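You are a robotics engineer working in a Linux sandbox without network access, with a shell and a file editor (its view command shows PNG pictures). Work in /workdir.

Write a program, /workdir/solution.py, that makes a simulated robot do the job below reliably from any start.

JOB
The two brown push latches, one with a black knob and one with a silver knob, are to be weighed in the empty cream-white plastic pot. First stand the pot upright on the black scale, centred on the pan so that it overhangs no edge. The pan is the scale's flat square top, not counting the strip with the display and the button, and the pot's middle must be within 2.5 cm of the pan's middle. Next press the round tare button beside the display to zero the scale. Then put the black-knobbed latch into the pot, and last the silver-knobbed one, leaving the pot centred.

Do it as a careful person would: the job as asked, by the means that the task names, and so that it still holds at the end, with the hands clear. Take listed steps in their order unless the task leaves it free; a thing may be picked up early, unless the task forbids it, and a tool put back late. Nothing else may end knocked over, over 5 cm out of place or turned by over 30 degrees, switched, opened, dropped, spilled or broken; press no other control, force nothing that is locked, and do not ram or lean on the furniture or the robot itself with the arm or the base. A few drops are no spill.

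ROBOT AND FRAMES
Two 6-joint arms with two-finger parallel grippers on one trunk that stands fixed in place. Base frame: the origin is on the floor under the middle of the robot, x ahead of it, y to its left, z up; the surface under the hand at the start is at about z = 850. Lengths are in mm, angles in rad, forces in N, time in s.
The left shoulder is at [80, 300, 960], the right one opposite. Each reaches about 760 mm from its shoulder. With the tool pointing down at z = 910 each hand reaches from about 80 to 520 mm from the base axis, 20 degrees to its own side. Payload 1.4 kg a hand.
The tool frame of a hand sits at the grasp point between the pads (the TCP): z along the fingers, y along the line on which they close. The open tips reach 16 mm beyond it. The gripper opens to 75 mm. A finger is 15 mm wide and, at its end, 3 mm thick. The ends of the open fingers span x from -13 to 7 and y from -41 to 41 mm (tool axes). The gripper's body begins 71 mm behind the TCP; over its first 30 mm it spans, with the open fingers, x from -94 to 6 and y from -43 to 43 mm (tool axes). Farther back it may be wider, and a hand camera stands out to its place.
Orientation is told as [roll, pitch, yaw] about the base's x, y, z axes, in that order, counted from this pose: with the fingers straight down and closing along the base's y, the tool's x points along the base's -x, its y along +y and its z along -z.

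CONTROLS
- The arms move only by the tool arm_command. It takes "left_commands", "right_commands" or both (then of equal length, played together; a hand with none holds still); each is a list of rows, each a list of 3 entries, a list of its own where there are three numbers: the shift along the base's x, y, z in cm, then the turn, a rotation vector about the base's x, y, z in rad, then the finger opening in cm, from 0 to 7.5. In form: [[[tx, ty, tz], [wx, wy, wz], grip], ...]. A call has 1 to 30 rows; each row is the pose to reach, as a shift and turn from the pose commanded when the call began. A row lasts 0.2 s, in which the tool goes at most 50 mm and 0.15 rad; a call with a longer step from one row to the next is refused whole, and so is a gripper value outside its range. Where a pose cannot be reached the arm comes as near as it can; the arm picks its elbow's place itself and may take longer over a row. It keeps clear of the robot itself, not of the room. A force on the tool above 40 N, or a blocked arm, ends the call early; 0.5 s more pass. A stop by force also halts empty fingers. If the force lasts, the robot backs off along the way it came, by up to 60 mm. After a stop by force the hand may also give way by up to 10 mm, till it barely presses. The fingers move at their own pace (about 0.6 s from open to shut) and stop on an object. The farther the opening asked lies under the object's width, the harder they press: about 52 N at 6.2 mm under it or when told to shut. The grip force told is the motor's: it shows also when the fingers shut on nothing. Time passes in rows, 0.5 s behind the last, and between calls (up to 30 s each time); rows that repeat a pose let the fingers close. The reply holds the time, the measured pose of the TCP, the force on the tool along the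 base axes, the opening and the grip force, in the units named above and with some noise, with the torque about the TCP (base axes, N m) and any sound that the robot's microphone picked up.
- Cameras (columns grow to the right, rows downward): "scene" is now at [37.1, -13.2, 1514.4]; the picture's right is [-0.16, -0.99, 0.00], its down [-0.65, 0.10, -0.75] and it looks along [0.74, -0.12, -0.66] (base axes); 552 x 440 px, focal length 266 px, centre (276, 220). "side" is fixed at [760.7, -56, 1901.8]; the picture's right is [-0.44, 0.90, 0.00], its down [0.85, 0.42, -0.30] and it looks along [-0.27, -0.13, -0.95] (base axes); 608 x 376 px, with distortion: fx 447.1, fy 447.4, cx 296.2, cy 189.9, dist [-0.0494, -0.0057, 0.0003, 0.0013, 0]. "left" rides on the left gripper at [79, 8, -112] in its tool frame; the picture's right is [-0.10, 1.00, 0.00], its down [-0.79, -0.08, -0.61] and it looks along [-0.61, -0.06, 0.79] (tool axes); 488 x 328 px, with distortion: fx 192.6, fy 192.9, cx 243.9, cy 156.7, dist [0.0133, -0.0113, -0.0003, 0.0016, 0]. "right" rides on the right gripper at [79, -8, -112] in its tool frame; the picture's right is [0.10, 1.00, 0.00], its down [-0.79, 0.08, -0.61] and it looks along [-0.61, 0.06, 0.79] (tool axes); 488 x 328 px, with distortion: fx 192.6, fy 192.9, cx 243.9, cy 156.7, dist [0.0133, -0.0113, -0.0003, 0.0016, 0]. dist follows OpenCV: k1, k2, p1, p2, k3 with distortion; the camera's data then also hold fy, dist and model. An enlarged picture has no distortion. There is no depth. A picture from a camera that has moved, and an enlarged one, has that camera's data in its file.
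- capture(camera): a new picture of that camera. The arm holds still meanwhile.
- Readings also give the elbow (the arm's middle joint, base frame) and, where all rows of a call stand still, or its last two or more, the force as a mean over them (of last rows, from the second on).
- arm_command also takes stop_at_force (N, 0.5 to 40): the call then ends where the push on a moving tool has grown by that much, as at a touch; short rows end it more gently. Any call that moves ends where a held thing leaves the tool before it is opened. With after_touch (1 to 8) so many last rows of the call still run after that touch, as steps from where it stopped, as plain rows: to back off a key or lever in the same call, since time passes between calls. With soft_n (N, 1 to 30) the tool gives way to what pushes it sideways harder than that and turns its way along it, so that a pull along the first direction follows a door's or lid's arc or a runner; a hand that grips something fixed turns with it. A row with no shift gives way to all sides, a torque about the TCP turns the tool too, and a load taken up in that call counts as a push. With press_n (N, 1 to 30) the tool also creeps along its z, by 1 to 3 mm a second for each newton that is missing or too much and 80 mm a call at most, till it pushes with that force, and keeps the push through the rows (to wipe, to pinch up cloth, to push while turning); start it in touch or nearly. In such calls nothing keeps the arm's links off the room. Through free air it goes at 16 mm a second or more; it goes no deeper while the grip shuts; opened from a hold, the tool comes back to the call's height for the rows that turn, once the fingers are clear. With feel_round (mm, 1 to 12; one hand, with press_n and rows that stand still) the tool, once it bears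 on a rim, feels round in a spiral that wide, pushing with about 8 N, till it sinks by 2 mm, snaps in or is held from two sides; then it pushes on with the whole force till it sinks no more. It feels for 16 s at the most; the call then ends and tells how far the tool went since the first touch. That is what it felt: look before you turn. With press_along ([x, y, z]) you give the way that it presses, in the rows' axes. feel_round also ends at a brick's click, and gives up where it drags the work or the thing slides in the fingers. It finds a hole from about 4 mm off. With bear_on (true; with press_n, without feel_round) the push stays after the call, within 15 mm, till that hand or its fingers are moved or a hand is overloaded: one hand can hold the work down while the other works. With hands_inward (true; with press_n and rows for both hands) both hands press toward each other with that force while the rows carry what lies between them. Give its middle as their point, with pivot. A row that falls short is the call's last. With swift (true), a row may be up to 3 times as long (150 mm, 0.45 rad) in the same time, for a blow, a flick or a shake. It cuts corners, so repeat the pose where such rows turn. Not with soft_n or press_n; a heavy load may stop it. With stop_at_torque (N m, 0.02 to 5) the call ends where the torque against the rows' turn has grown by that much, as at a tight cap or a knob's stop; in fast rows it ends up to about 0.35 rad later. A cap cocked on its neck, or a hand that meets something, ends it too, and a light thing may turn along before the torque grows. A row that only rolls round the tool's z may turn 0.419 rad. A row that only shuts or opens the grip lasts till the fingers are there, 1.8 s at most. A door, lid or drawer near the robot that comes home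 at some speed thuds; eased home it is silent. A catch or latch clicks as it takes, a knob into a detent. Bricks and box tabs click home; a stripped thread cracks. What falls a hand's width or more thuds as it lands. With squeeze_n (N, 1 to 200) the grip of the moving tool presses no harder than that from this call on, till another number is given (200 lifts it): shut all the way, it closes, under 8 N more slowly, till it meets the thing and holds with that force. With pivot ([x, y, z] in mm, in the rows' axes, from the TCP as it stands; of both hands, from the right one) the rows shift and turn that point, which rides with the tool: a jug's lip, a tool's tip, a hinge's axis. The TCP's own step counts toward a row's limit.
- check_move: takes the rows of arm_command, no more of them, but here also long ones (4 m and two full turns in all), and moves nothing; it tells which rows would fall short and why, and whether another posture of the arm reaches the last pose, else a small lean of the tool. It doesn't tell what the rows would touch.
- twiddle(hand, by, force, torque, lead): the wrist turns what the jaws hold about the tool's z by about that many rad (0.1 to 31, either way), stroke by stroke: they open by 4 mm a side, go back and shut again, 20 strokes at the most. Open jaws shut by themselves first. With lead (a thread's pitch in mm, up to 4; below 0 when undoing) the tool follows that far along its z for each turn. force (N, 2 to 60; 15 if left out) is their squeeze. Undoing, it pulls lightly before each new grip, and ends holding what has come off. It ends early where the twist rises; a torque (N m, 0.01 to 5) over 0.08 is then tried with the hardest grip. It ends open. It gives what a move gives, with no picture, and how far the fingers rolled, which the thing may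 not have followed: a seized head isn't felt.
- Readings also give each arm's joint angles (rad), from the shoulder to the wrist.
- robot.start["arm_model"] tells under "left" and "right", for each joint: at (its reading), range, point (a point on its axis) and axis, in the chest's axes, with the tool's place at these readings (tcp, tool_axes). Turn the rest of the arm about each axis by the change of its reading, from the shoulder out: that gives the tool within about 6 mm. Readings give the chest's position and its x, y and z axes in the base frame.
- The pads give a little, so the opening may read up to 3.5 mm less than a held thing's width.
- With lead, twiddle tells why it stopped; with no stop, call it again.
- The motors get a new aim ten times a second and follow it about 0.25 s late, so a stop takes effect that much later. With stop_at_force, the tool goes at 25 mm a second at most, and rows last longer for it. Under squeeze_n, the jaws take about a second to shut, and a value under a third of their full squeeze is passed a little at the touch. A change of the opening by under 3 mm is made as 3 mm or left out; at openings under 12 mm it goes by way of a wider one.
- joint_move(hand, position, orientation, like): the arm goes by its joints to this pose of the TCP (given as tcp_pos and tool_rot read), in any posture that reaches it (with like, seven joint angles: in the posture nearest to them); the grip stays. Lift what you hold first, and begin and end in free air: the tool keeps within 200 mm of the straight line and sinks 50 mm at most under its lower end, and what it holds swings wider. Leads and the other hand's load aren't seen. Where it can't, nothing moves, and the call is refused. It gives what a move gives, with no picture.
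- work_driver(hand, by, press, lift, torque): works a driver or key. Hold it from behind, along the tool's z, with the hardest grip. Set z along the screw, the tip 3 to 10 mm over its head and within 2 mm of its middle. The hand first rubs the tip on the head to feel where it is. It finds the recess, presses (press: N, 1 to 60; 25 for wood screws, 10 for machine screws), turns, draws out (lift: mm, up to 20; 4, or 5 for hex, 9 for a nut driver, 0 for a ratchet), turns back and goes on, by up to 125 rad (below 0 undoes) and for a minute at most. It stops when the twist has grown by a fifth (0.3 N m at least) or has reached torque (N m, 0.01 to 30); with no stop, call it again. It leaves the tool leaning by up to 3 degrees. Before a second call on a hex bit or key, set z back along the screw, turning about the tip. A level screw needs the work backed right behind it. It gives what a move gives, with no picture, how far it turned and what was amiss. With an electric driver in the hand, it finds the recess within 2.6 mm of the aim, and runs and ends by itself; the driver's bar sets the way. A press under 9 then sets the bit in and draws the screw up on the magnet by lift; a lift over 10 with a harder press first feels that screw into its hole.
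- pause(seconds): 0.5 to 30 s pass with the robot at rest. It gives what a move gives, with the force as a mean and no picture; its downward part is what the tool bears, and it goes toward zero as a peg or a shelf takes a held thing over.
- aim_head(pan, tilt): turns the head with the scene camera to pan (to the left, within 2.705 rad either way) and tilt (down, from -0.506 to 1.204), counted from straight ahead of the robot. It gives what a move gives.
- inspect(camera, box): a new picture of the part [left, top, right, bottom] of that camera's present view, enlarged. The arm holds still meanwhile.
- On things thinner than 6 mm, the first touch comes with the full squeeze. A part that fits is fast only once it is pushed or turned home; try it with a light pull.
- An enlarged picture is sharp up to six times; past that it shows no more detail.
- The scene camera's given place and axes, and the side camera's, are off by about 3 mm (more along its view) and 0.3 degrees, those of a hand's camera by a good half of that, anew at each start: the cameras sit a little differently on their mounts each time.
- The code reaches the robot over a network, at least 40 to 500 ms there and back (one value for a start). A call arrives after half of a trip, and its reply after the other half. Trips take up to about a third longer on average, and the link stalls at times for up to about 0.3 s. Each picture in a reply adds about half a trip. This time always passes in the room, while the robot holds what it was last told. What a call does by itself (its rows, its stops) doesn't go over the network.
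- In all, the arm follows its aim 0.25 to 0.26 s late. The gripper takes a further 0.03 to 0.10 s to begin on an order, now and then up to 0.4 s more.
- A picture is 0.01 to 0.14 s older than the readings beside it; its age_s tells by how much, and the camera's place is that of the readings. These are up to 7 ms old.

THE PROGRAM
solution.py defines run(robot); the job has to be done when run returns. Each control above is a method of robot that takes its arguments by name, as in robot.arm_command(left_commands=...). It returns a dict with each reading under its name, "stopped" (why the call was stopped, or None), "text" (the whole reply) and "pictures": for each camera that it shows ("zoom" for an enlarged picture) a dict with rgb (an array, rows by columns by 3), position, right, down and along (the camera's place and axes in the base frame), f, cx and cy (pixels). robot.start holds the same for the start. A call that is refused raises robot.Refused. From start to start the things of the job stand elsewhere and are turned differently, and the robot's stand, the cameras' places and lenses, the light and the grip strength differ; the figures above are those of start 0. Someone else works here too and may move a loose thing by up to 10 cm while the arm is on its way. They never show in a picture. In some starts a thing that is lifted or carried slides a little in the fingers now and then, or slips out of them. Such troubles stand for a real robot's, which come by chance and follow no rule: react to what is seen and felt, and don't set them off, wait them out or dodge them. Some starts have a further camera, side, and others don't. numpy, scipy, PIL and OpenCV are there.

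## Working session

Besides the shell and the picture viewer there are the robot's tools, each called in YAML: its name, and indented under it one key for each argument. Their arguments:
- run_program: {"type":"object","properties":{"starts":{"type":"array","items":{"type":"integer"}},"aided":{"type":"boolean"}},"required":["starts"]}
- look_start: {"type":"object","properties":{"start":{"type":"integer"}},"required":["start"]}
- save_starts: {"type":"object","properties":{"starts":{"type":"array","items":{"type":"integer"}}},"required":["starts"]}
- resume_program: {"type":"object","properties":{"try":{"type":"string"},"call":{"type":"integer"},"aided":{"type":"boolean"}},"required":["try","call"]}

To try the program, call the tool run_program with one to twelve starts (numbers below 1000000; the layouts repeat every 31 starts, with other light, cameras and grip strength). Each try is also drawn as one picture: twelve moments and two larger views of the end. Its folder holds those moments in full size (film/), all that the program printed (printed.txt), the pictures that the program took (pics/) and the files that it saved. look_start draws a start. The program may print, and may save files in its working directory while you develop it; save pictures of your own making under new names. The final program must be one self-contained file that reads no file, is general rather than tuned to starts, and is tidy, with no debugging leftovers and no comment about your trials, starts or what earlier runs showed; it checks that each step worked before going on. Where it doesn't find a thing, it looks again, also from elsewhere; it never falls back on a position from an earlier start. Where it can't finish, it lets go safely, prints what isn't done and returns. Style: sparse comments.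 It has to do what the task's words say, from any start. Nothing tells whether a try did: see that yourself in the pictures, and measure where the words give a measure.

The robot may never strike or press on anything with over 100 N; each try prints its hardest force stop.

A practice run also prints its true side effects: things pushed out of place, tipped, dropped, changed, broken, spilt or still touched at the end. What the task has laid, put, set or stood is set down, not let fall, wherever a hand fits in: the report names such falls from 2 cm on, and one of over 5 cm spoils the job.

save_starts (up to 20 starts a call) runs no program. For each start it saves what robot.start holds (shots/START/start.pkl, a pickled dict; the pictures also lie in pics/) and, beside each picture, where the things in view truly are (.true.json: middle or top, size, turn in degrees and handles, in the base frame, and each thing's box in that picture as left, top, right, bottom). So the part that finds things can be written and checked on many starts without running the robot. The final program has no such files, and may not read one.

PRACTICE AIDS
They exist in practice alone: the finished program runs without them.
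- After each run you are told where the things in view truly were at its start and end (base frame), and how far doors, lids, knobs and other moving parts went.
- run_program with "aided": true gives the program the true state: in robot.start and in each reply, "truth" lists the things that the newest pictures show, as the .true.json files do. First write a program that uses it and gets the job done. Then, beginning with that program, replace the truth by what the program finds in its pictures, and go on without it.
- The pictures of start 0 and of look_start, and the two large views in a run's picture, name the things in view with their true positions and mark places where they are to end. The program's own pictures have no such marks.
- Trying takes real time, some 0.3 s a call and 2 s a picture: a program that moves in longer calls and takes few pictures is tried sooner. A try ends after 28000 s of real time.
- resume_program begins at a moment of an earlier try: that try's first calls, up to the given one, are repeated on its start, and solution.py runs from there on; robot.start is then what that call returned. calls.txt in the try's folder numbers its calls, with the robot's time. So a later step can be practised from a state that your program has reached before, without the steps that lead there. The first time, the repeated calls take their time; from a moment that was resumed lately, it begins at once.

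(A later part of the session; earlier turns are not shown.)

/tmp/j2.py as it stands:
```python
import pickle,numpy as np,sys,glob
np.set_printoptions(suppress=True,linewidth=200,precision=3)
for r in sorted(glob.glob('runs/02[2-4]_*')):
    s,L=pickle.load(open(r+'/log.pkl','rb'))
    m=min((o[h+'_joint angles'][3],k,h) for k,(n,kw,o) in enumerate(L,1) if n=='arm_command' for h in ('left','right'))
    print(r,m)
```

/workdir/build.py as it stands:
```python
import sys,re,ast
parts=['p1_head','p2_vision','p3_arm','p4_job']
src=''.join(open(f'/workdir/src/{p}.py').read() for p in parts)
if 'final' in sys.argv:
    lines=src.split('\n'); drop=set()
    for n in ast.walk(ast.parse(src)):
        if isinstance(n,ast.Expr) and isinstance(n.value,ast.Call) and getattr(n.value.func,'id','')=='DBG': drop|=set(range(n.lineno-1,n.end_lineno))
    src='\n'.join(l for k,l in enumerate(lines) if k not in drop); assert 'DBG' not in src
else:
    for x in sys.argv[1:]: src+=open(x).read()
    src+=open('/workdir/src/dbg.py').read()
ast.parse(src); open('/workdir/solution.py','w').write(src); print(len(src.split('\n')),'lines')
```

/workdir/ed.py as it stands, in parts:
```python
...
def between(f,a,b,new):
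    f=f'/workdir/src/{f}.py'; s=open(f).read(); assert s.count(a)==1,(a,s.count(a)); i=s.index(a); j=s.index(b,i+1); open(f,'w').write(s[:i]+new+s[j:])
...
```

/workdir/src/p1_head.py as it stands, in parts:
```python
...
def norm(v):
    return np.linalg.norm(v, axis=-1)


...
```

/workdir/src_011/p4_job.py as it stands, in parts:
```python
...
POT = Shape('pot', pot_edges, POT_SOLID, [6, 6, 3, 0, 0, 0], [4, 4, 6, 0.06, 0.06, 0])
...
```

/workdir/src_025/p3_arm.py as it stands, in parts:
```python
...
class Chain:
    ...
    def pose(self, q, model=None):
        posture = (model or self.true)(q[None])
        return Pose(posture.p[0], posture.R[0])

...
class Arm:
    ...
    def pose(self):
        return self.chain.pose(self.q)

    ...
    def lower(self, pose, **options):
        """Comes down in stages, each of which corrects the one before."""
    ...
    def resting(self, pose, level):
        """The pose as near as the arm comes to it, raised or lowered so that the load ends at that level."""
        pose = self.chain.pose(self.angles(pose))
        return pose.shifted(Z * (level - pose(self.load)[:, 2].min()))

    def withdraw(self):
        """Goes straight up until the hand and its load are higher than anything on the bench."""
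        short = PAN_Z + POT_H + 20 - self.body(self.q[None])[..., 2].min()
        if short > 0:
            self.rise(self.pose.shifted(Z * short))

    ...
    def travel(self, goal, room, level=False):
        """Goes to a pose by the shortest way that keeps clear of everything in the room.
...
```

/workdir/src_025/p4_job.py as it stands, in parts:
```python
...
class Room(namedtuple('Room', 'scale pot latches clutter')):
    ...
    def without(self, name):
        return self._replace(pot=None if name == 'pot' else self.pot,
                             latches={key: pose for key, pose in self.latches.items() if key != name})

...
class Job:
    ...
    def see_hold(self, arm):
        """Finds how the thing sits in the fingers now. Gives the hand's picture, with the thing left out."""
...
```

run_program:
  starts: [246,219,220,221,222,223,224,225,226,227,228,229]

```text
start 246: the program ran to its end; ended at 319 s after 209 calls; force stops 0; side effects: none; picture: runs/025_start246/film.png
truly, at the start (base frame, mm): plastic pot middle [502.0, 271.0, 900.0], turned -89.0 degrees; parts scale pan top [688.0, 45.0, 868.0], turned -90.0 degrees; parts scale tare button middle [584.0, -10.0, 869.0], slid to -0.0 (shut 0.0, open 2.0); push latch middle [521.0, -85.0, 865.0], turned -39.0 degrees; push latch middle [666.0, -280.0, 865.0], turned 15.0 degrees; lining carpet piece middle [752.0, -532.0, 851.0], its own corners [[630.0, -407.0, 854.0], [625.0, -645.0, 851.0], [866.0, -652.0, 852.0], [871.0, -413.0, 851.0]], 100% lying open; parts scale middle [670.0, 45.0, 859.0], turned -90.0 degrees
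truly, at the end (base frame, mm): plastic pot middle [688.0, 57.0, 918.0], turned -116.0 degrees; parts scale pan top [688.0, 45.0, 868.0], turned -90.0 degrees; parts scale tare button middle [584.0, -10.0, 869.0], slid to -0.0 (shut 0.0, open 2.0); push latch middle [677.0, 45.0, 888.0], turned -34.0 degrees; push latch middle [709.0, 73.0, 903.0], turned -143.0 degrees; arch pattern middle [0.0, -746.0, 1373.0], turned 180.0 degrees
truly, parts that move: parts scale tare button slides from 0 (shut) to 2 (open) mm: -0 at the start, -0 to 2 on the way, -0 at the end
105 STOP stopped in row 5 (right hand): the held thing left the tool; the commanded pose is now the measured one
Setback: the right arm was stopped: stopped in row 5 (right hand): the held thing left the tool; the commanded pose is now the measured one
While putting down: the right hand has met something on its way down
Done: the pot is centred, the scale was zeroed and both latches are in.
calls 209 pics 88 cpu 37

start 219: the program ran to its end; ended at 336 s after 207 calls; force stops 0; side effects: none; picture: runs/025_start219/film.png
truly, at the start (base frame, mm): plastic pot middle [629.0, -21.0, 900.0], turned 33.0 degrees; parts scale pan top [588.0, -190.0, 868.0], turned -90.0 degrees; parts scale tare button middle [484.0, -245.0, 869.0], slid to -0.0 (shut 0.0, open 2.0); push latch middle [440.0, -386.0, 865.0], turned 8.0 degrees; push latch middle [676.0, -508.0, 865.0], turned 124.0 degrees; parts scale middle [570.0, -190.0, 859.0], turned -90.0 degrees; charging socket middle [740.0, -340.0, 875.0], turned 0.0 degrees; van curtain middle [580.0, 649.0, 851.0], its own corners [[417.0, 859.0, 851.0], [417.0, 455.0, 851.0], [735.0, 447.0, 851.0], [734.0, 849.0, 851.0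]], 100% lying open
truly, at the end (base frame, mm): plastic pot middle [599.0, -186.0, 918.0], turned 12.0 degrees; parts scale pan top [588.0, -190.0, 868.0], turned -90.0 degrees; parts scale tare button middle [484.0, -245.0, 869.0], slid to -0.0 (shut 0.0, open 2.0); push latch middle [595.0, -193.0, 887.0], turned 41.0 degrees; push latch middle [608.0, -173.0, 909.0], turned 150.0 degrees; van curtain middle [580.0, 649.0, 851.0], its own corners [[417.0, 859.0, 851.0], [417.0, 455.0, 851.0], [735.0, 447.0, 851.0], [734.0, 849.0, 851.0]], 100% lying open
truly, parts that move: parts scale tare button slides from 0 (shut) to 2 (open) mm: -0 at the start, -0 to 2 on the way, -0 at the end
35 STOP stopped in row 6 (right hand): the held thing left the tool; the commanded pose is now the measured one
Setback: the right arm was stopped: stopped in row 6 (right hand): the held thing left the tool; the commanded pose is now the measured one
Setback: the pot is not where it was expected
Done: the pot is centred, the scale was zeroed and both latches are in.
calls 207 pics 97 cpu 42

start 220: the program ran to its end; ended at 274 s after 162 calls; force stops 0; side effects: none; picture: runs/025_start220/film.png
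truly, at the start (base frame, mm): plastic pot middle [591.0, 49.0, 900.0], turned 87.0 degrees; parts scale pan top [588.0, -136.0, 868.0], turned -90.0 degrees; parts scale tare button middle [484.0, -191.0, 869.0], slid to -0.0 (shut 0.0, open 2.0); push latch middle [549.0, -296.0, 865.0], turned -124.0 degrees; push latch middle [603.0, -396.0, 865.0], turned -45.0 degrees; parts scale middle [570.0, -136.0, 859.0], turned -90.0 degrees; charging socket middle [740.0, -286.0, 875.0], turned 0.0 degrees; van curtain middle [580.0, 699.0, 851.0], its own corners [[417.0, 909.0, 851.0], [417.0, 505.0, 851.0], [735.0, 497.0, 851.0], [734.0, 899.0, 851.0]], 100% lying open
truly, at the end (base frame, mm): plastic pot middle [599.0, -133.0, 918.0], turned 69.0 degrees; parts scale pan top [588.0, -136.0, 868.0], turned -90.0 degrees; parts scale tare button middle [484.0, -191.0, 869.0], slid to -0.0 (shut 0.0, open 2.0); push latch middle [589.0, -132.0, 887.0], turned 20.0 degrees; push latch middle [612.0, -130.0, 910.0], turned -5.0 degrees
truly, parts that move: parts scale tare button slides from 0 (shut) to 2 (open) mm: -0 at the start, -0 to 2 on the way, -0 at the end
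Done: the pot is centred, the scale was zeroed and both latches are in.
calls 162 pics 73 cpu 31

start 221: the program ran to its end; ended at 266 s after 189 calls; force stops 0; side effects: none; picture: runs/025_start221/film.png
truly, at the start (base frame, mm): plastic pot middle [444.0, 200.0, 900.0], turned -68.0 degrees; parts scale pan top [547.0, 0.0, 868.0], turned -90.0 degrees; parts scale tare button middle [443.0, -55.0, 869.0], slid to -0.0 (shut 0.0, open 2.0); push latch middle [499.0, -170.0, 865.0], turned -175.0 degrees; push latch middle [547.0, -326.0, 865.0], turned 47.0 degrees; parts scale middle [529.0, 0.0, 859.0], turned -90.0 degrees; charging socket middle [699.0, -150.0, 875.0], turned 0.0 degrees
truly, at the end (base frame, mm): plastic pot middle [549.0, -1.0, 918.0], turned -94.0 degrees; parts scale pan top [547.0, 0.0, 868.0], turned -90.0 degrees; parts scale tare button middle [443.0, -55.0, 869.0], slid to -0.0 (shut 0.0, open 2.0); push latch middle [548.0, -10.0, 887.0], turned -124.0 degrees; push latch middle [548.0, 14.0, 912.0], turned -166.0 degrees
truly, parts that move: parts scale tare button slides from 0 (shut) to 2 (open) mm: -0 at the start, -0 to 2 on the way, -0 at the end
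136 STOP stopped in row 16 (right hand): the held thing left the tool; the commanded pose is now the measured one
Setback: the right arm was stopped: stopped in row 16 (right hand): the held thing left the tool; the commanded pose is now the measured one
Done: the pot is centred, the scale was zeroed and both latches are in.
calls 189 pics 87 cpu 41

start 222: the program ran to its end; ended at 276 s after 204 calls; force stops 0; side effects: none; picture: runs/025_start222/film.png
truly, at the start (base frame, mm): plastic pot middle [439.0, 170.0, 900.0], turned 31.0 degrees; parts scale pan top [588.0, -104.0, 868.0], turned -90.0 degrees; parts scale tare button middle [484.0, -159.0, 869.0], slid to -0.0 (shut 0.0, open 2.0); push latch middle [427.0, -215.0, 865.0], turned 85.0 degrees; push latch middle [601.0, -383.0, 865.0], turned 130.0 degrees; parts scale middle [570.0, -104.0, 859.0], turned -90.0 degrees; charging socket middle [740.0, -254.0, 875.0], turned 0.0 degrees; van curtain middle [580.0, 699.0, 851.0], its own corners [[417.0, 909.0, 851.0], [417.0, 505.0, 851.0], [735.0, 497.0, 851.0], [734.0, 899.0, 851.0]], 100% lying open
truly, at the end (base frame, mm): plastic pot middle [596.0, -103.0, 918.0], turned 10.0 degrees; parts scale pan top [588.0, -104.0, 868.0], turned -90.0 degrees; parts scale tare button middle [484.0, -159.0, 869.0], slid to -0.0 (shut 0.0, open 2.0); push latch middle [605.0, -104.0, 887.0], turned 178.0 degrees; push latch middle [582.0, -102.0, 909.0], turned -169.0 degrees
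truly, parts that move: parts scale tare button slides from 0 (shut) to 2 (open) mm: -0 at the start, -0 to 2 on the way, -0 at the end
Setback: the latch is not where it was expected
151 STOP stopped in row 4 (right hand): the held thing left the tool; the commanded pose is now the measured one
Setback: the right arm was stopped: stopped in row 4 (right hand): the held thing left the tool; the commanded pose is now the measured one
Done: the pot is centred, the scale was zeroed and both latches are in.
calls 204 pics 97 cpu 44

start 223: the program ran to its end; ended at 272 s after 166 calls; force stops 0; side effects: none; picture: runs/025_start223/film.png
truly, at the start (base frame, mm): plastic pot middle [551.0, 177.0, 900.0], turned 22.0 degrees; parts scale pan top [643.0, -50.0, 868.0], turned -90.0 degrees; parts scale tare button middle [539.0, -105.0, 869.0], slid to -0.0 (shut 0.0, open 2.0); push latch middle [615.0, -211.0, 865.0], turned -135.0 degrees; push latch middle [644.0, -358.0, 865.0], turned 174.0 degrees; parts scale middle [625.0, -50.0, 859.0], turned -90.0 degrees; charging socket middle [795.0, -200.0, 875.0], turned 0.0 degrees; van curtain middle [580.0, 699.0, 851.0], its own corners [[417.0, 909.0, 851.0], [417.0, 505.0, 851.0], [735.0, 497.0, 851.0], [734.0, 899.0, 851.0]], 100% lying open
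truly, at the end (base frame, mm): plastic pot middle [644.0, -49.0, 918.0], turned 16.0 degrees; parts scale pan top [643.0, -50.0, 868.0], turned -90.0 degrees; parts scale tare button middle [539.0, -105.0, 869.0], slid to -0.0 (shut 0.0, open 2.0); push latch middle [647.0, -58.0, 887.0], turned 161.0 degrees; push latch middle [632.0, -26.0, 903.0], turned -166.0 degrees
truly, parts that move: parts scale tare button slides from 0 (shut) to 2 (open) mm: -0 at the start, -0 to 2 on the way, -0 at the end
Done: the pot is centred, the scale was zeroed and both latches are in.
calls 166 pics 74 cpu 32

start 224: the program ran to its end; ended at 231 s after 160 calls; force stops 0; side effects: none; picture: runs/025_start224/film.png
truly, at the start (base frame, mm): plastic pot middle [474.0, 73.0, 900.0], turned 102.0 degrees; parts scale pan top [588.0, -251.0, 868.0], turned -90.0 degrees; parts scale tare button middle [484.0, -306.0, 869.0], slid to -0.0 (shut 0.0, open 2.0); push latch middle [464.0, -407.0, 865.0], turned -86.0 degrees; push latch middle [706.0, -548.0, 865.0], turned -25.0 degrees; parts scale middle [570.0, -251.0, 859.0], turned -90.0 degrees; charging socket middle [740.0, -401.0, 875.0], turned 0.0 degrees; van curtain middle [580.0, 649.0, 851.0], its own corners [[417.0, 859.0, 851.0], [417.0, 455.0, 851.0], [735.0, 447.0, 851.0], [734.0, 849.0, 851.0]], 100% lying open
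truly, at the end (base frame, mm): plastic pot middle [599.0, -249.0, 918.0], turned 66.0 degrees; parts scale pan top [588.0, -251.0, 868.0], turned -90.0 degrees; parts scale tare button middle [484.0, -306.0, 869.0], slid to -0.0 (shut 0.0, open 2.0); push latch middle [600.0, -252.0, 887.0], turned -155.0 degrees; push latch middle [587.0, -244.0, 915.0], turned 10.0 degrees; van curtain middle [580.0, 649.0, 851.0], its own corners [[417.0, 859.0, 851.0], [417.0, 455.0, 851.0], [735.0, 447.0, 851.0], [734.0, 849.0, 851.0]], 100% lying open
truly, parts that move: parts scale tare button slides from 0 (shut) to 2 (open) mm: -0 at the start, -0 to 2 on the way, -0 at the end
Done: the pot is centred, the scale was zeroed and both latches are in.
calls 160 pics 73 cpu 33

start 225: the program ran to its end; ended at 260 s after 165 calls; force stops 0; side effects: none; picture: runs/025_start225/film.png
truly, at the start (base frame, mm): plastic pot middle [536.0, 86.0, 900.0], turned -95.0 degrees; parts scale pan top [638.0, -163.0, 868.0], turned -90.0 degrees; parts scale tare button middle [534.0, -218.0, 869.0], slid to -0.0 (shut 0.0, open 2.0); push latch middle [526.0, -346.0, 865.0], turned -56.0 degrees; push latch middle [615.0, -394.0, 865.0], turned -33.0 degrees; parts scale middle [620.0, -163.0, 859.0], turned -90.0 degrees; charging socket middle [790.0, -313.0, 875.0], turned 0.0 degrees
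truly, at the end (base frame, mm): plastic pot middle [638.0, -164.0, 918.0], turned -142.0 degrees; parts scale pan top [638.0, -163.0, 868.0], turned -90.0 degrees; parts scale tare button middle [534.0, -218.0, 869.0], slid to -0.0 (shut 0.0, open 2.0); push latch middle [631.0, -166.0, 887.0], turned -168.0 degrees; push latch middle [647.0, -163.0, 917.0], turned 16.0 degrees
truly, parts that move: parts scale tare button slides from 0 (shut) to 2 (open) mm: -0 at the start, -0 to 1.4 on the way, -0 at the end
Done: the pot is centred, the scale was zeroed and both latches are in.
calls 165 pics 73 cpu 32

start 226: the program ran to its end; ended at 250 s after 178 calls; force stops 0; side effects: none; picture: runs/025_start226/film.png
truly, at the start (base frame, mm): plastic pot middle [469.0, 242.0, 900.0], turned 48.0 degrees; parts scale pan top [533.0, 0.0, 868.0], turned -90.0 degrees; parts scale tare button middle [429.0, -55.0, 869.0], slid to -0.0 (shut 0.0, open 2.0); push latch middle [452.0, -151.0, 865.0], turned 43.0 degrees; push latch middle [519.0, -264.0, 865.0], turned 73.0 degrees; charging socket middle [685.0, -150.0, 875.0], turned 0.0 degrees; parts scale middle [515.0, 0.0, 859.0], turned -90.0 degrees
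truly, at the end (base frame, mm): plastic pot middle [543.0, -3.0, 918.0], turned 44.0 degrees; parts scale pan top [533.0, 0.0, 868.0], turned -90.0 degrees; parts scale tare button middle [429.0, -55.0, 869.0], slid to -0.0 (shut 0.0, open 2.0); push latch middle [544.0, 7.0, 887.0], turned 19.0 degrees; push latch middle [555.0, -25.0, 889.0], turned 20.0 degrees
truly, parts that move: parts scale tare button slides from 0 (shut) to 2 (open) mm: -0 at the start, -0 to 2 on the way, -0 at the end
Setback: the pot is not where it was expected
Done: the pot is centred, the scale was zeroed and both latches are in.
calls 178 pics 85 cpu 38

start 227: the program ran to its end; ended at 245 s after 162 calls; force stops 0; side effects: none; picture: runs/025_start227/film.png
truly, at the start (base frame, mm): plastic pot middle [572.0, 206.0, 900.0], turned 64.0 degrees; parts scale pan top [538.0, -16.0, 868.0], turned -90.0 degrees; parts scale tare button middle [434.0, -71.0, 869.0], slid to -0.0 (shut 0.0, open 2.0); push latch middle [368.0, -118.0, 865.0], turned -113.0 degrees; push latch middle [589.0, -263.0, 865.0], turned -39.0 degrees; parts scale middle [520.0, -16.0, 859.0], turned -90.0 degrees; charging socket middle [690.0, -166.0, 875.0], turned 0.0 degrees; van curtain middle [530.0, 699.0, 851.0], its own corners [[367.0, 909.0, 851.0], [367.0, 505.0, 851.0], [685.0, 497.0, 851.0], [684.0, 899.0, 851.0]], 100% lying open
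truly, at the end (base frame, mm): plastic pot middle [547.0, -22.0, 918.0], turned 38.0 degrees; parts scale pan top [538.0, -16.0, 868.0], turned -90.0 degrees; parts scale tare button middle [434.0, -71.0, 869.0], slid to -0.0 (shut 0.0, open 2.0); push latch middle [538.0, -17.0, 887.0], turned -145.0 degrees; push latch middle [562.0, -41.0, 889.0], turned 33.0 degrees; van curtain middle [530.0, 699.0, 851.0], its own corners [[367.0, 909.0, 851.0], [367.0, 505.0, 851.0], [685.0, 497.0, 851.0], [684.0, 899.0, 851.0]], 100% lying open
truly, parts that move: parts scale tare button slides from 0 (shut) to 2 (open) mm: -0 at the start, -0 to 2 on the way, -0 at the end
Done: the pot is centred, the scale was zeroed and both latches are in.
calls 162 pics 75 cpu 43

start 228: the program ran to its end; ended at 267 s after 180 calls; force stops 0; side effects: none; picture: runs/025_start228/film.png
truly, at the start (base frame, mm): plastic pot middle [464.0, 104.0, 900.0], turned -49.0 degrees; parts scale pan top [546.0, -100.0, 868.0], turned -90.0 degrees; parts scale tare button middle [442.0, -155.0, 869.0], slid to -0.0 (shut 0.0, open 2.0); push latch middle [486.0, -266.0, 865.0], turned -143.0 degrees; push latch middle [674.0, -410.0, 865.0], turned -136.0 degrees; parts scale middle [528.0, -100.0, 859.0], turned -90.0 degrees; charging socket middle [698.0, -250.0, 875.0], turned 0.0 degrees; van curtain middle [630.0, 649.0, 851.0], its own corners [[467.0, 859.0, 851.0], [467.0, 455.0, 851.0], [785.0, 447.0, 851.0], [784.0, 849.0, 851.0]], 100% lying open
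truly, at the end (base frame, mm): plastic pot middle [556.0, -101.0, 918.0], turned -55.0 degrees; parts scale pan top [546.0, -100.0, 868.0], turned -90.0 degrees; parts scale tare button middle [442.0, -155.0, 869.0], slid to -0.0 (shut 0.0, open 2.0); push latch middle [551.0, -96.0, 887.0], turned 163.0 degrees; push latch middle [564.0, -103.0, 917.0], turned -111.0 degrees
truly, parts that move: parts scale tare button slides from 0 (shut) to 2 (open) mm: -0 at the start, -0 to 2 on the way, -0 at the end
Setback: the pot is not where it was expected
Done: the pot is centred, the scale was zeroed and both latches are in.
calls 180 pics 86 cpu 42

start 229: the program ran to its end; ended at 294 s after 189 calls; force stops 0; side effects: none; picture: runs/025_start229/film.png
truly, at the start (base frame, mm): plastic pot middle [609.0, 116.0, 900.0], turned 66.0 degrees; parts scale pan top [588.0, -139.0, 868.0], turned -90.0 degrees; parts scale tare button middle [484.0, -194.0, 869.0], slid to -0.0 (shut 0.0, open 2.0); push latch middle [510.0, -319.0, 865.0], turned -69.0 degrees; push latch middle [593.0, -391.0, 865.0], turned -135.0 degrees; parts scale middle [570.0, -139.0, 859.0], turned -90.0 degrees; charging socket middle [740.0, -289.0, 875.0], turned 0.0 degrees; van curtain middle [580.0, 699.0, 851.0], its own corners [[417.0, 909.0, 851.0], [417.0, 505.0, 851.0], [735.0, 497.0, 851.0], [734.0, 899.0, 851.0]], 100% lying open
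truly, at the end (base frame, mm): plastic pot middle [589.0, -138.0, 918.0], turned 47.0 degrees; parts scale pan top [588.0, -139.0, 868.0], turned -90.0 degrees; parts scale tare button middle [484.0, -194.0, 869.0], slid to -0.0 (shut 0.0, open 2.0); push latch middle [591.0, -134.0, 887.0], turned -48.0 degrees; push latch middle [601.0, -151.0, 910.0], turned -139.0 degrees
truly, parts that move: parts scale tare button slides from 0 (shut) to 2 (open) mm: -0 at the start, -0 to 2 on the way, -0 at the end
101 STOP heard: thud | stopped in row 8 (right hand): the held thing left the tool; the commanded pose is now the measured one
Setback: the right arm was stopped: stopped in row 8 (right hand): the held thing left the tool; the commanded pose is now the measured one
Done: the pot is centred, the scale was zeroed and both latches are in.
calls 189 pics 87 cpu 39
```

```bash
cd /workdir; sed -n '/latch plan black/,/latch plan silver/p' runs/025_start246/notes.txt | cut -c1-220 | head -70; python /tmp/j2.py 2>/dev/null | head -0; sed -i "s/02\[2-4\]_/025_/" /tmp/j2.py; python /tmp/j2.py
```

```text
92 latch plan black right [503.9 -68.8 869. ] pitch 5 head -39 ydir -129/0 risk 0.99 54.80 32.80
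   93 t136 r n24 d[232.4 442.1  -4.4] g55 -> [427.9, -118.7, 1059.4] op 54.5 gf 0 F[-4. -2. -4.] 
94 fix [ 426.3 -111.9 1059. ] pitch 18 head 26 ydir 117/-0 [-0.7 -0.5 -0.2] [ 0.2 -0.2 -0.1] sd [1.2 1.7 1.7]
   95 t144 r n29 d[  76.3   40.1 -121. ] g55 -> [505.8, -77.6, 942.0] op 54.5 gf 0 F[-1. -1.  1.] 
   96 t145 r n3 d[  2.6   7.2 -10.2] g55 -> [508.0, -69.3, 931.2] op 54.5 gf 0 F[-4. -4. -1.] 
97 fix [506.3 -65.7 932. ] pitch 5 head -33 ydir -129/-1 [-2.6 -0.5 -0.3] [-0.4 -0.6 -0.4] sd [1.4 0.7 0.7]
97 watch latch [519.6 -80.8 856.8] rot[  0.   0. -40.] 0.78 [ 0.4   0.63 -0.7   0.   -0.   -0.01]
   98 t147 r n4 d[ -1.3  -3.9 -28.1] g55 -> [505.0, -72.5, 891.6] op 54.5 gf 0 F[7. 4. 1.] 
99 fix [501.8 -69.9 891.4] pitch 5 head -50 ydir -130/1 [-1.2  1.8 -0.5] [-0.1 -0.1  0.4] sd [0.6 0.5 0.6]
99 watch latch [519.  -80.6 854.8] rot[  0.  -0. -40.] 0.69 [-0.64  0.18 -2.02  0.   -0.    0.01]
   100 t149 r n3 d[  3.4   0.5 -10.6] g55 -> [507.6, -73.2, 882.8] op 54.5 gf 0 F[7. 5. 1.] 
100 shortfall 2.02
   101 t150 r n4 d[ -0.9  -1.3 -22.5] g55 -> [509.4, -72.0, 874.8] op 54.5 gf 0 F[0. 0. 2.] 
101 shortfall 4.69
   102 t151 r n2 d[ 0.3 -2.2 -7. ] g55 -> [508.6, -73.9, 864.6] op 54.2 gf 0 F[-8. -4. -1.] 
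102 shortfall 2.83
103 fix [504.  -69.2 864.4] pitch 5 head -43 ydir -130/0 [ 0.1 -0.4  0.3] [ 0.1  0.3 -0.1] sd [0.3 0.4 0.4]
103 watch latch [520.3 -82.3 860.9] rot[  0.  -0. -39.] 0.70 [ 1.28 -1.73  6.11 -0.   -0.    0.01]
103 at grip [-1.5  0.3  7.6]
   104 t154 r n3 d[0. 0. 0.] g0 -> [509.4, -73.4, 864.9] op 33.1 gf 36 F[-4. -3.  0.] 
   105 t157 r n5 d[ 2.4  1.8 40.1] g0 -> [508.5, -73.9, 894.7] op 24.4 gf 38 F[1. 0. 0.] stopped in row 5 (right hand): the held thing left the tool; the commanded pose is now the measured one
105 setback the right arm was stopped: stopped in row 5 (right hand): the held thing left the tool; the commanded pose is now the measured one
   106 t158 r n3 d[0. 0. 0.] g0 -> [508.5, -73.9, 894.8] op 24.4 gf 39 F[ 1.  0. -0.] 
   107 t160 r n6 d[ -3.    0.3 -33.1] g0 -> [508.9, -74.0, 890.4] op 24.4 gf 38 F[2. 2. 9.] 
107 shortfall 13.20
   108 t162 r n4 d[ -0.5  -0.1 -22.1] g0 -> [511.5, -74.3, 888.8] op 24.4 gf 38 F[-7. -3. 12.] 
108 shortfall 33.88
   109 t163 r n5 d[ -3.7   0.7 -25.5] g0 -> [512.3, -74.1, 887.4] op 24.4 gf 38 F[-4.  1. 21.] 
109 shortfall 57.47
   110 t166 r n8 d[ 0.5  1.1 50.9] g0 -> [512.9, -73.3, 890.3] op 24.4 gf 38 F[-6. -3.  4.] 
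   111 t167 r n3 d[0. 0. 0.] g44 -> [508.0, -69.0, 877.9] op 44.4 gf 0 F[-1. -0.  2.] 
   112 t170 r n13 d[ 15.6  10.6 139.4] g44 -> [518.5, -61.7, 1001.2] op 44.4 gf 0 F[10.  5.  3.] 
   113 t177 r n29 d[-178.4 -459.9   53.4] g44 -> [340.5, -519.8, 1056.2] op 44.4 gf 0 F[ 3. -2.  3.] 
   114 t180 r n12 d[-139.2  -38.1   -1.3] g44 -> [200.2, -560.7, 1054.9] op 44.4 gf 0 F[ 1. -4.  2.] 
120 scale [668.3  49.3 850. ] rot[0. 0. 0.] 0.78
121 pot [689.6  47.5 868. ] rot[0. 0. 0.] 1.00
122 display arr 0.05
123 latch [ 664.2 -275.6  857.5] rot[-0.  0. 15.] 0.80 1.09
124 latch [560.6  92.  875.5] rot[ -0.  -0. -69.] 0.05 0.17
125 latch [519.4 -78.8 857.5] rot[  0.   0. -40.] 0.77 0.00
125 state 3.76 [ 3.3 -1.9] changed False tared True ['black', 'silver']
125 plan cost 17.25
125 latch plan black right [504.3 -66.1 869. ] pitch 5 head -40 ydir -130/0 risk 0.99 54.80 32.80
   126 t194 r n24 d[226.8 445.5   0. ] g55 -> [425.2, -113.2, 1058.0] op 54.5 gf 0 F[-5. -2. -4.] 
127 fix [ 423.4 -106.8 1057.6] pitch 18 head 27 ydir 118/-0 [-0.4 -0.1 -0.1] [ 0.1 -0.   0. ] sd [1.1 1.7 1.9]
   128 t202 r n29 d[  81.4   37.8 -119.3] g55 -> [508.8, -76.5, 941.7] op 54.5 gf 0 F[-6. -6. -2.] 
   129 t203 r n3 d[  3.1   7.  -10.1] g55 -> [511.4, -70.4, 927.8] op 54.5 gf 0 F[-10.  -6.  -3.] 
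130 fix [507.3 -66.4 927.8] pitch 5 head -31 ydir -130/-1 [ 0.3 -0.9  0.1] [-0.1 -0.2 -0.1] sd [1.  0.6 0.6]
130 watch latch [519.8 -77.9 856.9] rot[  0.   0. -40.] 0.71 [ 0.37  0.93 -0.59 -0.   -0.   -0.  ]
   131 t205 r n3 d[ -4.1   0.2 -23.6] g55 -> [506.4, -69.6, 894.6] op 54.5 gf 0 F[ 6.  4. -0.] 
132 fix [502.1 -66.1 894.3] pitch 5 head -48 ydir -130/1 [ 0.7 -0.5 -0.5] [ 0.   0.1 -0.1] sd [0.7 0.5 0.6]
132 watch latch [519.2 -77.3 855.6] rot[  0.  -0. -40.] 0.70 [-0.64  0.57 -1.34  0.   -0.    0.  ]
   133 t207 r n3 d[  1.6   1.6 -12.9] g55 -> [507.9, -67.6, 886.6] op 54.5 gf 0 F[5. 3. 1.] 
133 shortfall 4.71
   134 t208 r n5 d[ -1.7  -0.6 -25.2] g55 -> [507.2, -68.3, 872.3] op 54.5 gf 0 F[3. 2. 2.] 
134 shortfall 4.25
   135 t210 r n2 d[ 2.2 -3.1 -4.5] g55 -> [508.1, -70.0, 869.3] op 54.5 gf 0 F[ 0. -0.  2.] 
135 shortfall 6.38
   136 t211 r n2 d[1.1 6.4 1.6] g55 -> [508.7, -66.2, 867.0] op 54.5 gf 0 F[-8. -7. -2.] 
136 shortfall 5.39
137 fix [504.7 -62.8 866. ] pitch 5 head -40 ydir -130/0 [ 0.5 -1.1  0.6] [ 0.  -0.  -0.1] sd [0.3 0.4 0.5]
137 watch latch [519.6 -78.7 858.6] rot[ -0.  -0. -40.] 0.77 [ 0.44 -1.38  3.01 -0.   -0.    0.  ]
   138 t213 r n3 d[-0.2 -5.9  7.8] g55 -> [509.1, -69.3, 865.8] op 54.5 gf 0 F[6. 4. 0.] 
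138 shortfall -1.22
138 at grip [ 0.7 -0.3  4.8]
   139 t214 r n3 d[0. 0. 0.] g0 -> [507.6, -70.6, 865.3] op 33.1 gf 36 F[ 1.  2. -1.] 
   140 t216 r n4 d[ 0.6  0.3 28.7] g0 -> [510.0, -70.5, 895.9] op 33.1 gf 36 F[-3. -1. -1.] 
141 fix [506.  -67.3 896. ] pitch 5 head -37 ydir -130/-0 [-0.6  1.6 -1. ] [0.  0.1 0.1] sd [0.6 0.5 0.6]
141 held latch [521.5 -79.  887.2] rot[ -2.   1. -40.] 0.80 [ 1.13  1.19  1.55 -0.04 -0.01 -0.01]
141 plan cost 24.85
runs/025_start219 (0.639, 184, 'right')
runs/025_start220 (0.578, 102, 'right')
runs/025_start221 (0.45, 140, 'right')
runs/025_start222 (0.49, 128, 'right')
runs/025_start223 (0.503, 47, 'left')
runs/025_start224 (0.508, 141, 'right')
runs/025_start225 (0.508, 50, 'right')
runs/025_start226 (0.635, 119, 'right')
runs/025_start227 (0.593, 140, 'right')
runs/025_start228 (0.569, 30, 'right')
runs/025_start229 (0.464, 131, 'right')
runs/025_start246 (0.428, 197, 'right')
```

View /workdir/runs/025_start246/film.png

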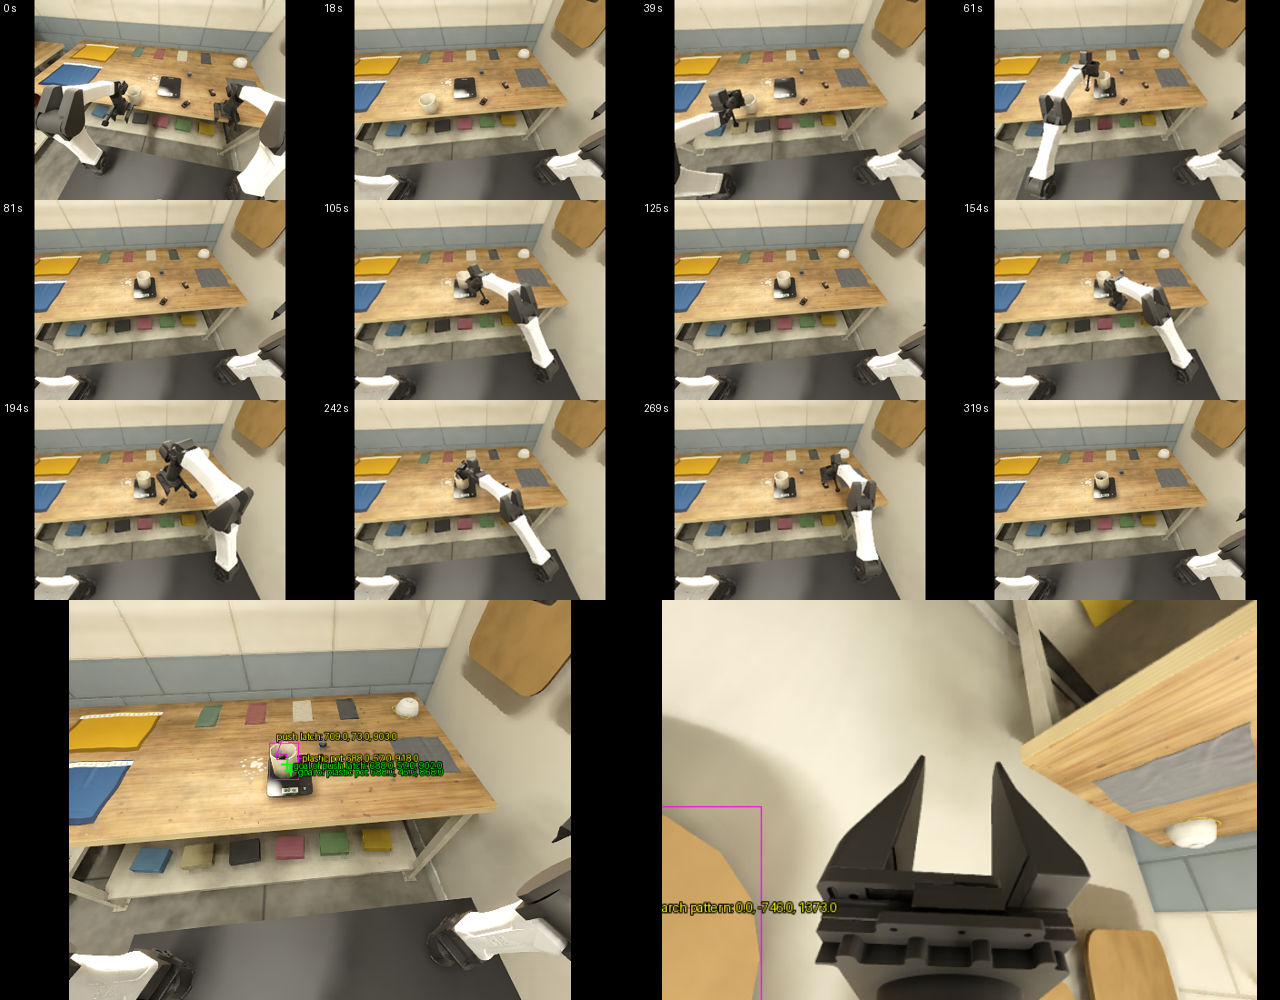

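```bash
cd /workdir && cat hook_slide.py hook_drop.py; cat > /tmp/e.py <<'E'
from ed import *
between(J,"        pose, floor = self.refuge\n","        arm.lower(arm.resting(pose, floor - 1))","""        pose, floor = self.refuge
        room = self.room.without('pot' if arm.thing is POT else self.to_add[0])
        away = norm((pose.p - arm.pose.p)[:2]) > 15
        if away and room.pot:
            arm.withdraw()
        self.see_hold(arm)
        if away:
            arm.travel(arm.resting(pose, floor + 20), room, level=True)
""")
E
PYTHONPATH=. python /tmp/e.py; sed -n '/def put_down/,/def recover/p' src/p4_job.py
```

```text
_travel = Arm.travel
HOOK = {'done': False}
def _ht(self, goal, room, level=False):
    if HOOK['done'] or len(self.load) != len(POT_SOLID): return _travel(self, goal, room, level)
    HOOK['done'] = True
    rng = np.random.default_rng(int(abs(self.q[0] * 1e5)))
    depth = self.pose(self.load)[:, 2].max() - self.pose(finger_points(0))[:, 2].min()
    slide = depth - rng.uniform(3, 11)
    print('HOOK: depth %.0f slide %.0f' % (depth, slide))
    back = self.pose
    self.lower(self.resting(self.pose, BENCH_Z - 0.5)); self.set_grip(12)
    z = self.pose.p[2]; up = self.pose.shifted(Z * slide); self.go(up); self.go(up)
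    print('HOOK: rose %.0f' % (self.pose.p[2] - z))
    self.set_grip(0, squeeze_n=40); self.rise(back)
    return _travel(self, goal, room, level)
Arm.travel = _ht
_tare = Job.tare
class Enough(BaseException): pass
def _stop(self): raise Enough
Job.tare = _stop
_run0 = run
def run(robot):
    try: _run0(robot)
    except Enough: print('HOOK: pot placed')

_follow = Arm.follow
HOOK = {'done': False, 'job': None}
_init = Job.__init__
def _jinit(self, robot):
    _init(self, robot); HOOK['job'] = self
    HOOK['gap'] = np.random.default_rng(int(abs(robot.start['left_tcp_pos'][0] * 10 + robot.start['right_tcp_pos'][1] * 1000))).uniform(-25, 50)
Job.__init__ = _jinit
def _hf(self, q, pace, **options):
    if HOOK['done'] or len(self.load) != len(POT_SOLID): return _follow(self, q, pace, **options)
    scale = HOOK['job'].room.scale
    for k, row in enumerate(q):
        mid = self.chain.pose(row)(self.load).mean(0)
        gap = box_gap(scale.inverse()(mid)[:2], SCALE_HALF)
        if gap < HOOK['gap']:
            _follow(self, q[:k + 1], pace, **options); HOOK['done'] = True
            print('HOOK: drop at gap %.0f' % gap)
            self.set_grip(16); self.set_grip(0)
            raise Stopped('hook drop')
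    return _follow(self, q, pace, **options)
Arm.follow = _hf
    def put_down(self, arm):
        """Takes what the hand holds to the last place where it could safely stand."""
        pose, floor = self.refuge
        room = self.room.without('pot' if arm.thing is POT else self.to_add[0])
        away = norm((pose.p - arm.pose.p)[:2]) > 15
        if away and room.pot:
            arm.withdraw()
        self.see_hold(arm)
        if away:
            arm.travel(arm.resting(pose, floor + 20), room, level=True)
        arm.lower(arm.resting(pose, floor - 1))

    def recover(self):
```

```bash
cd /workdir && python build.py && cp -r src src_026
```

```text
1549 lines
```

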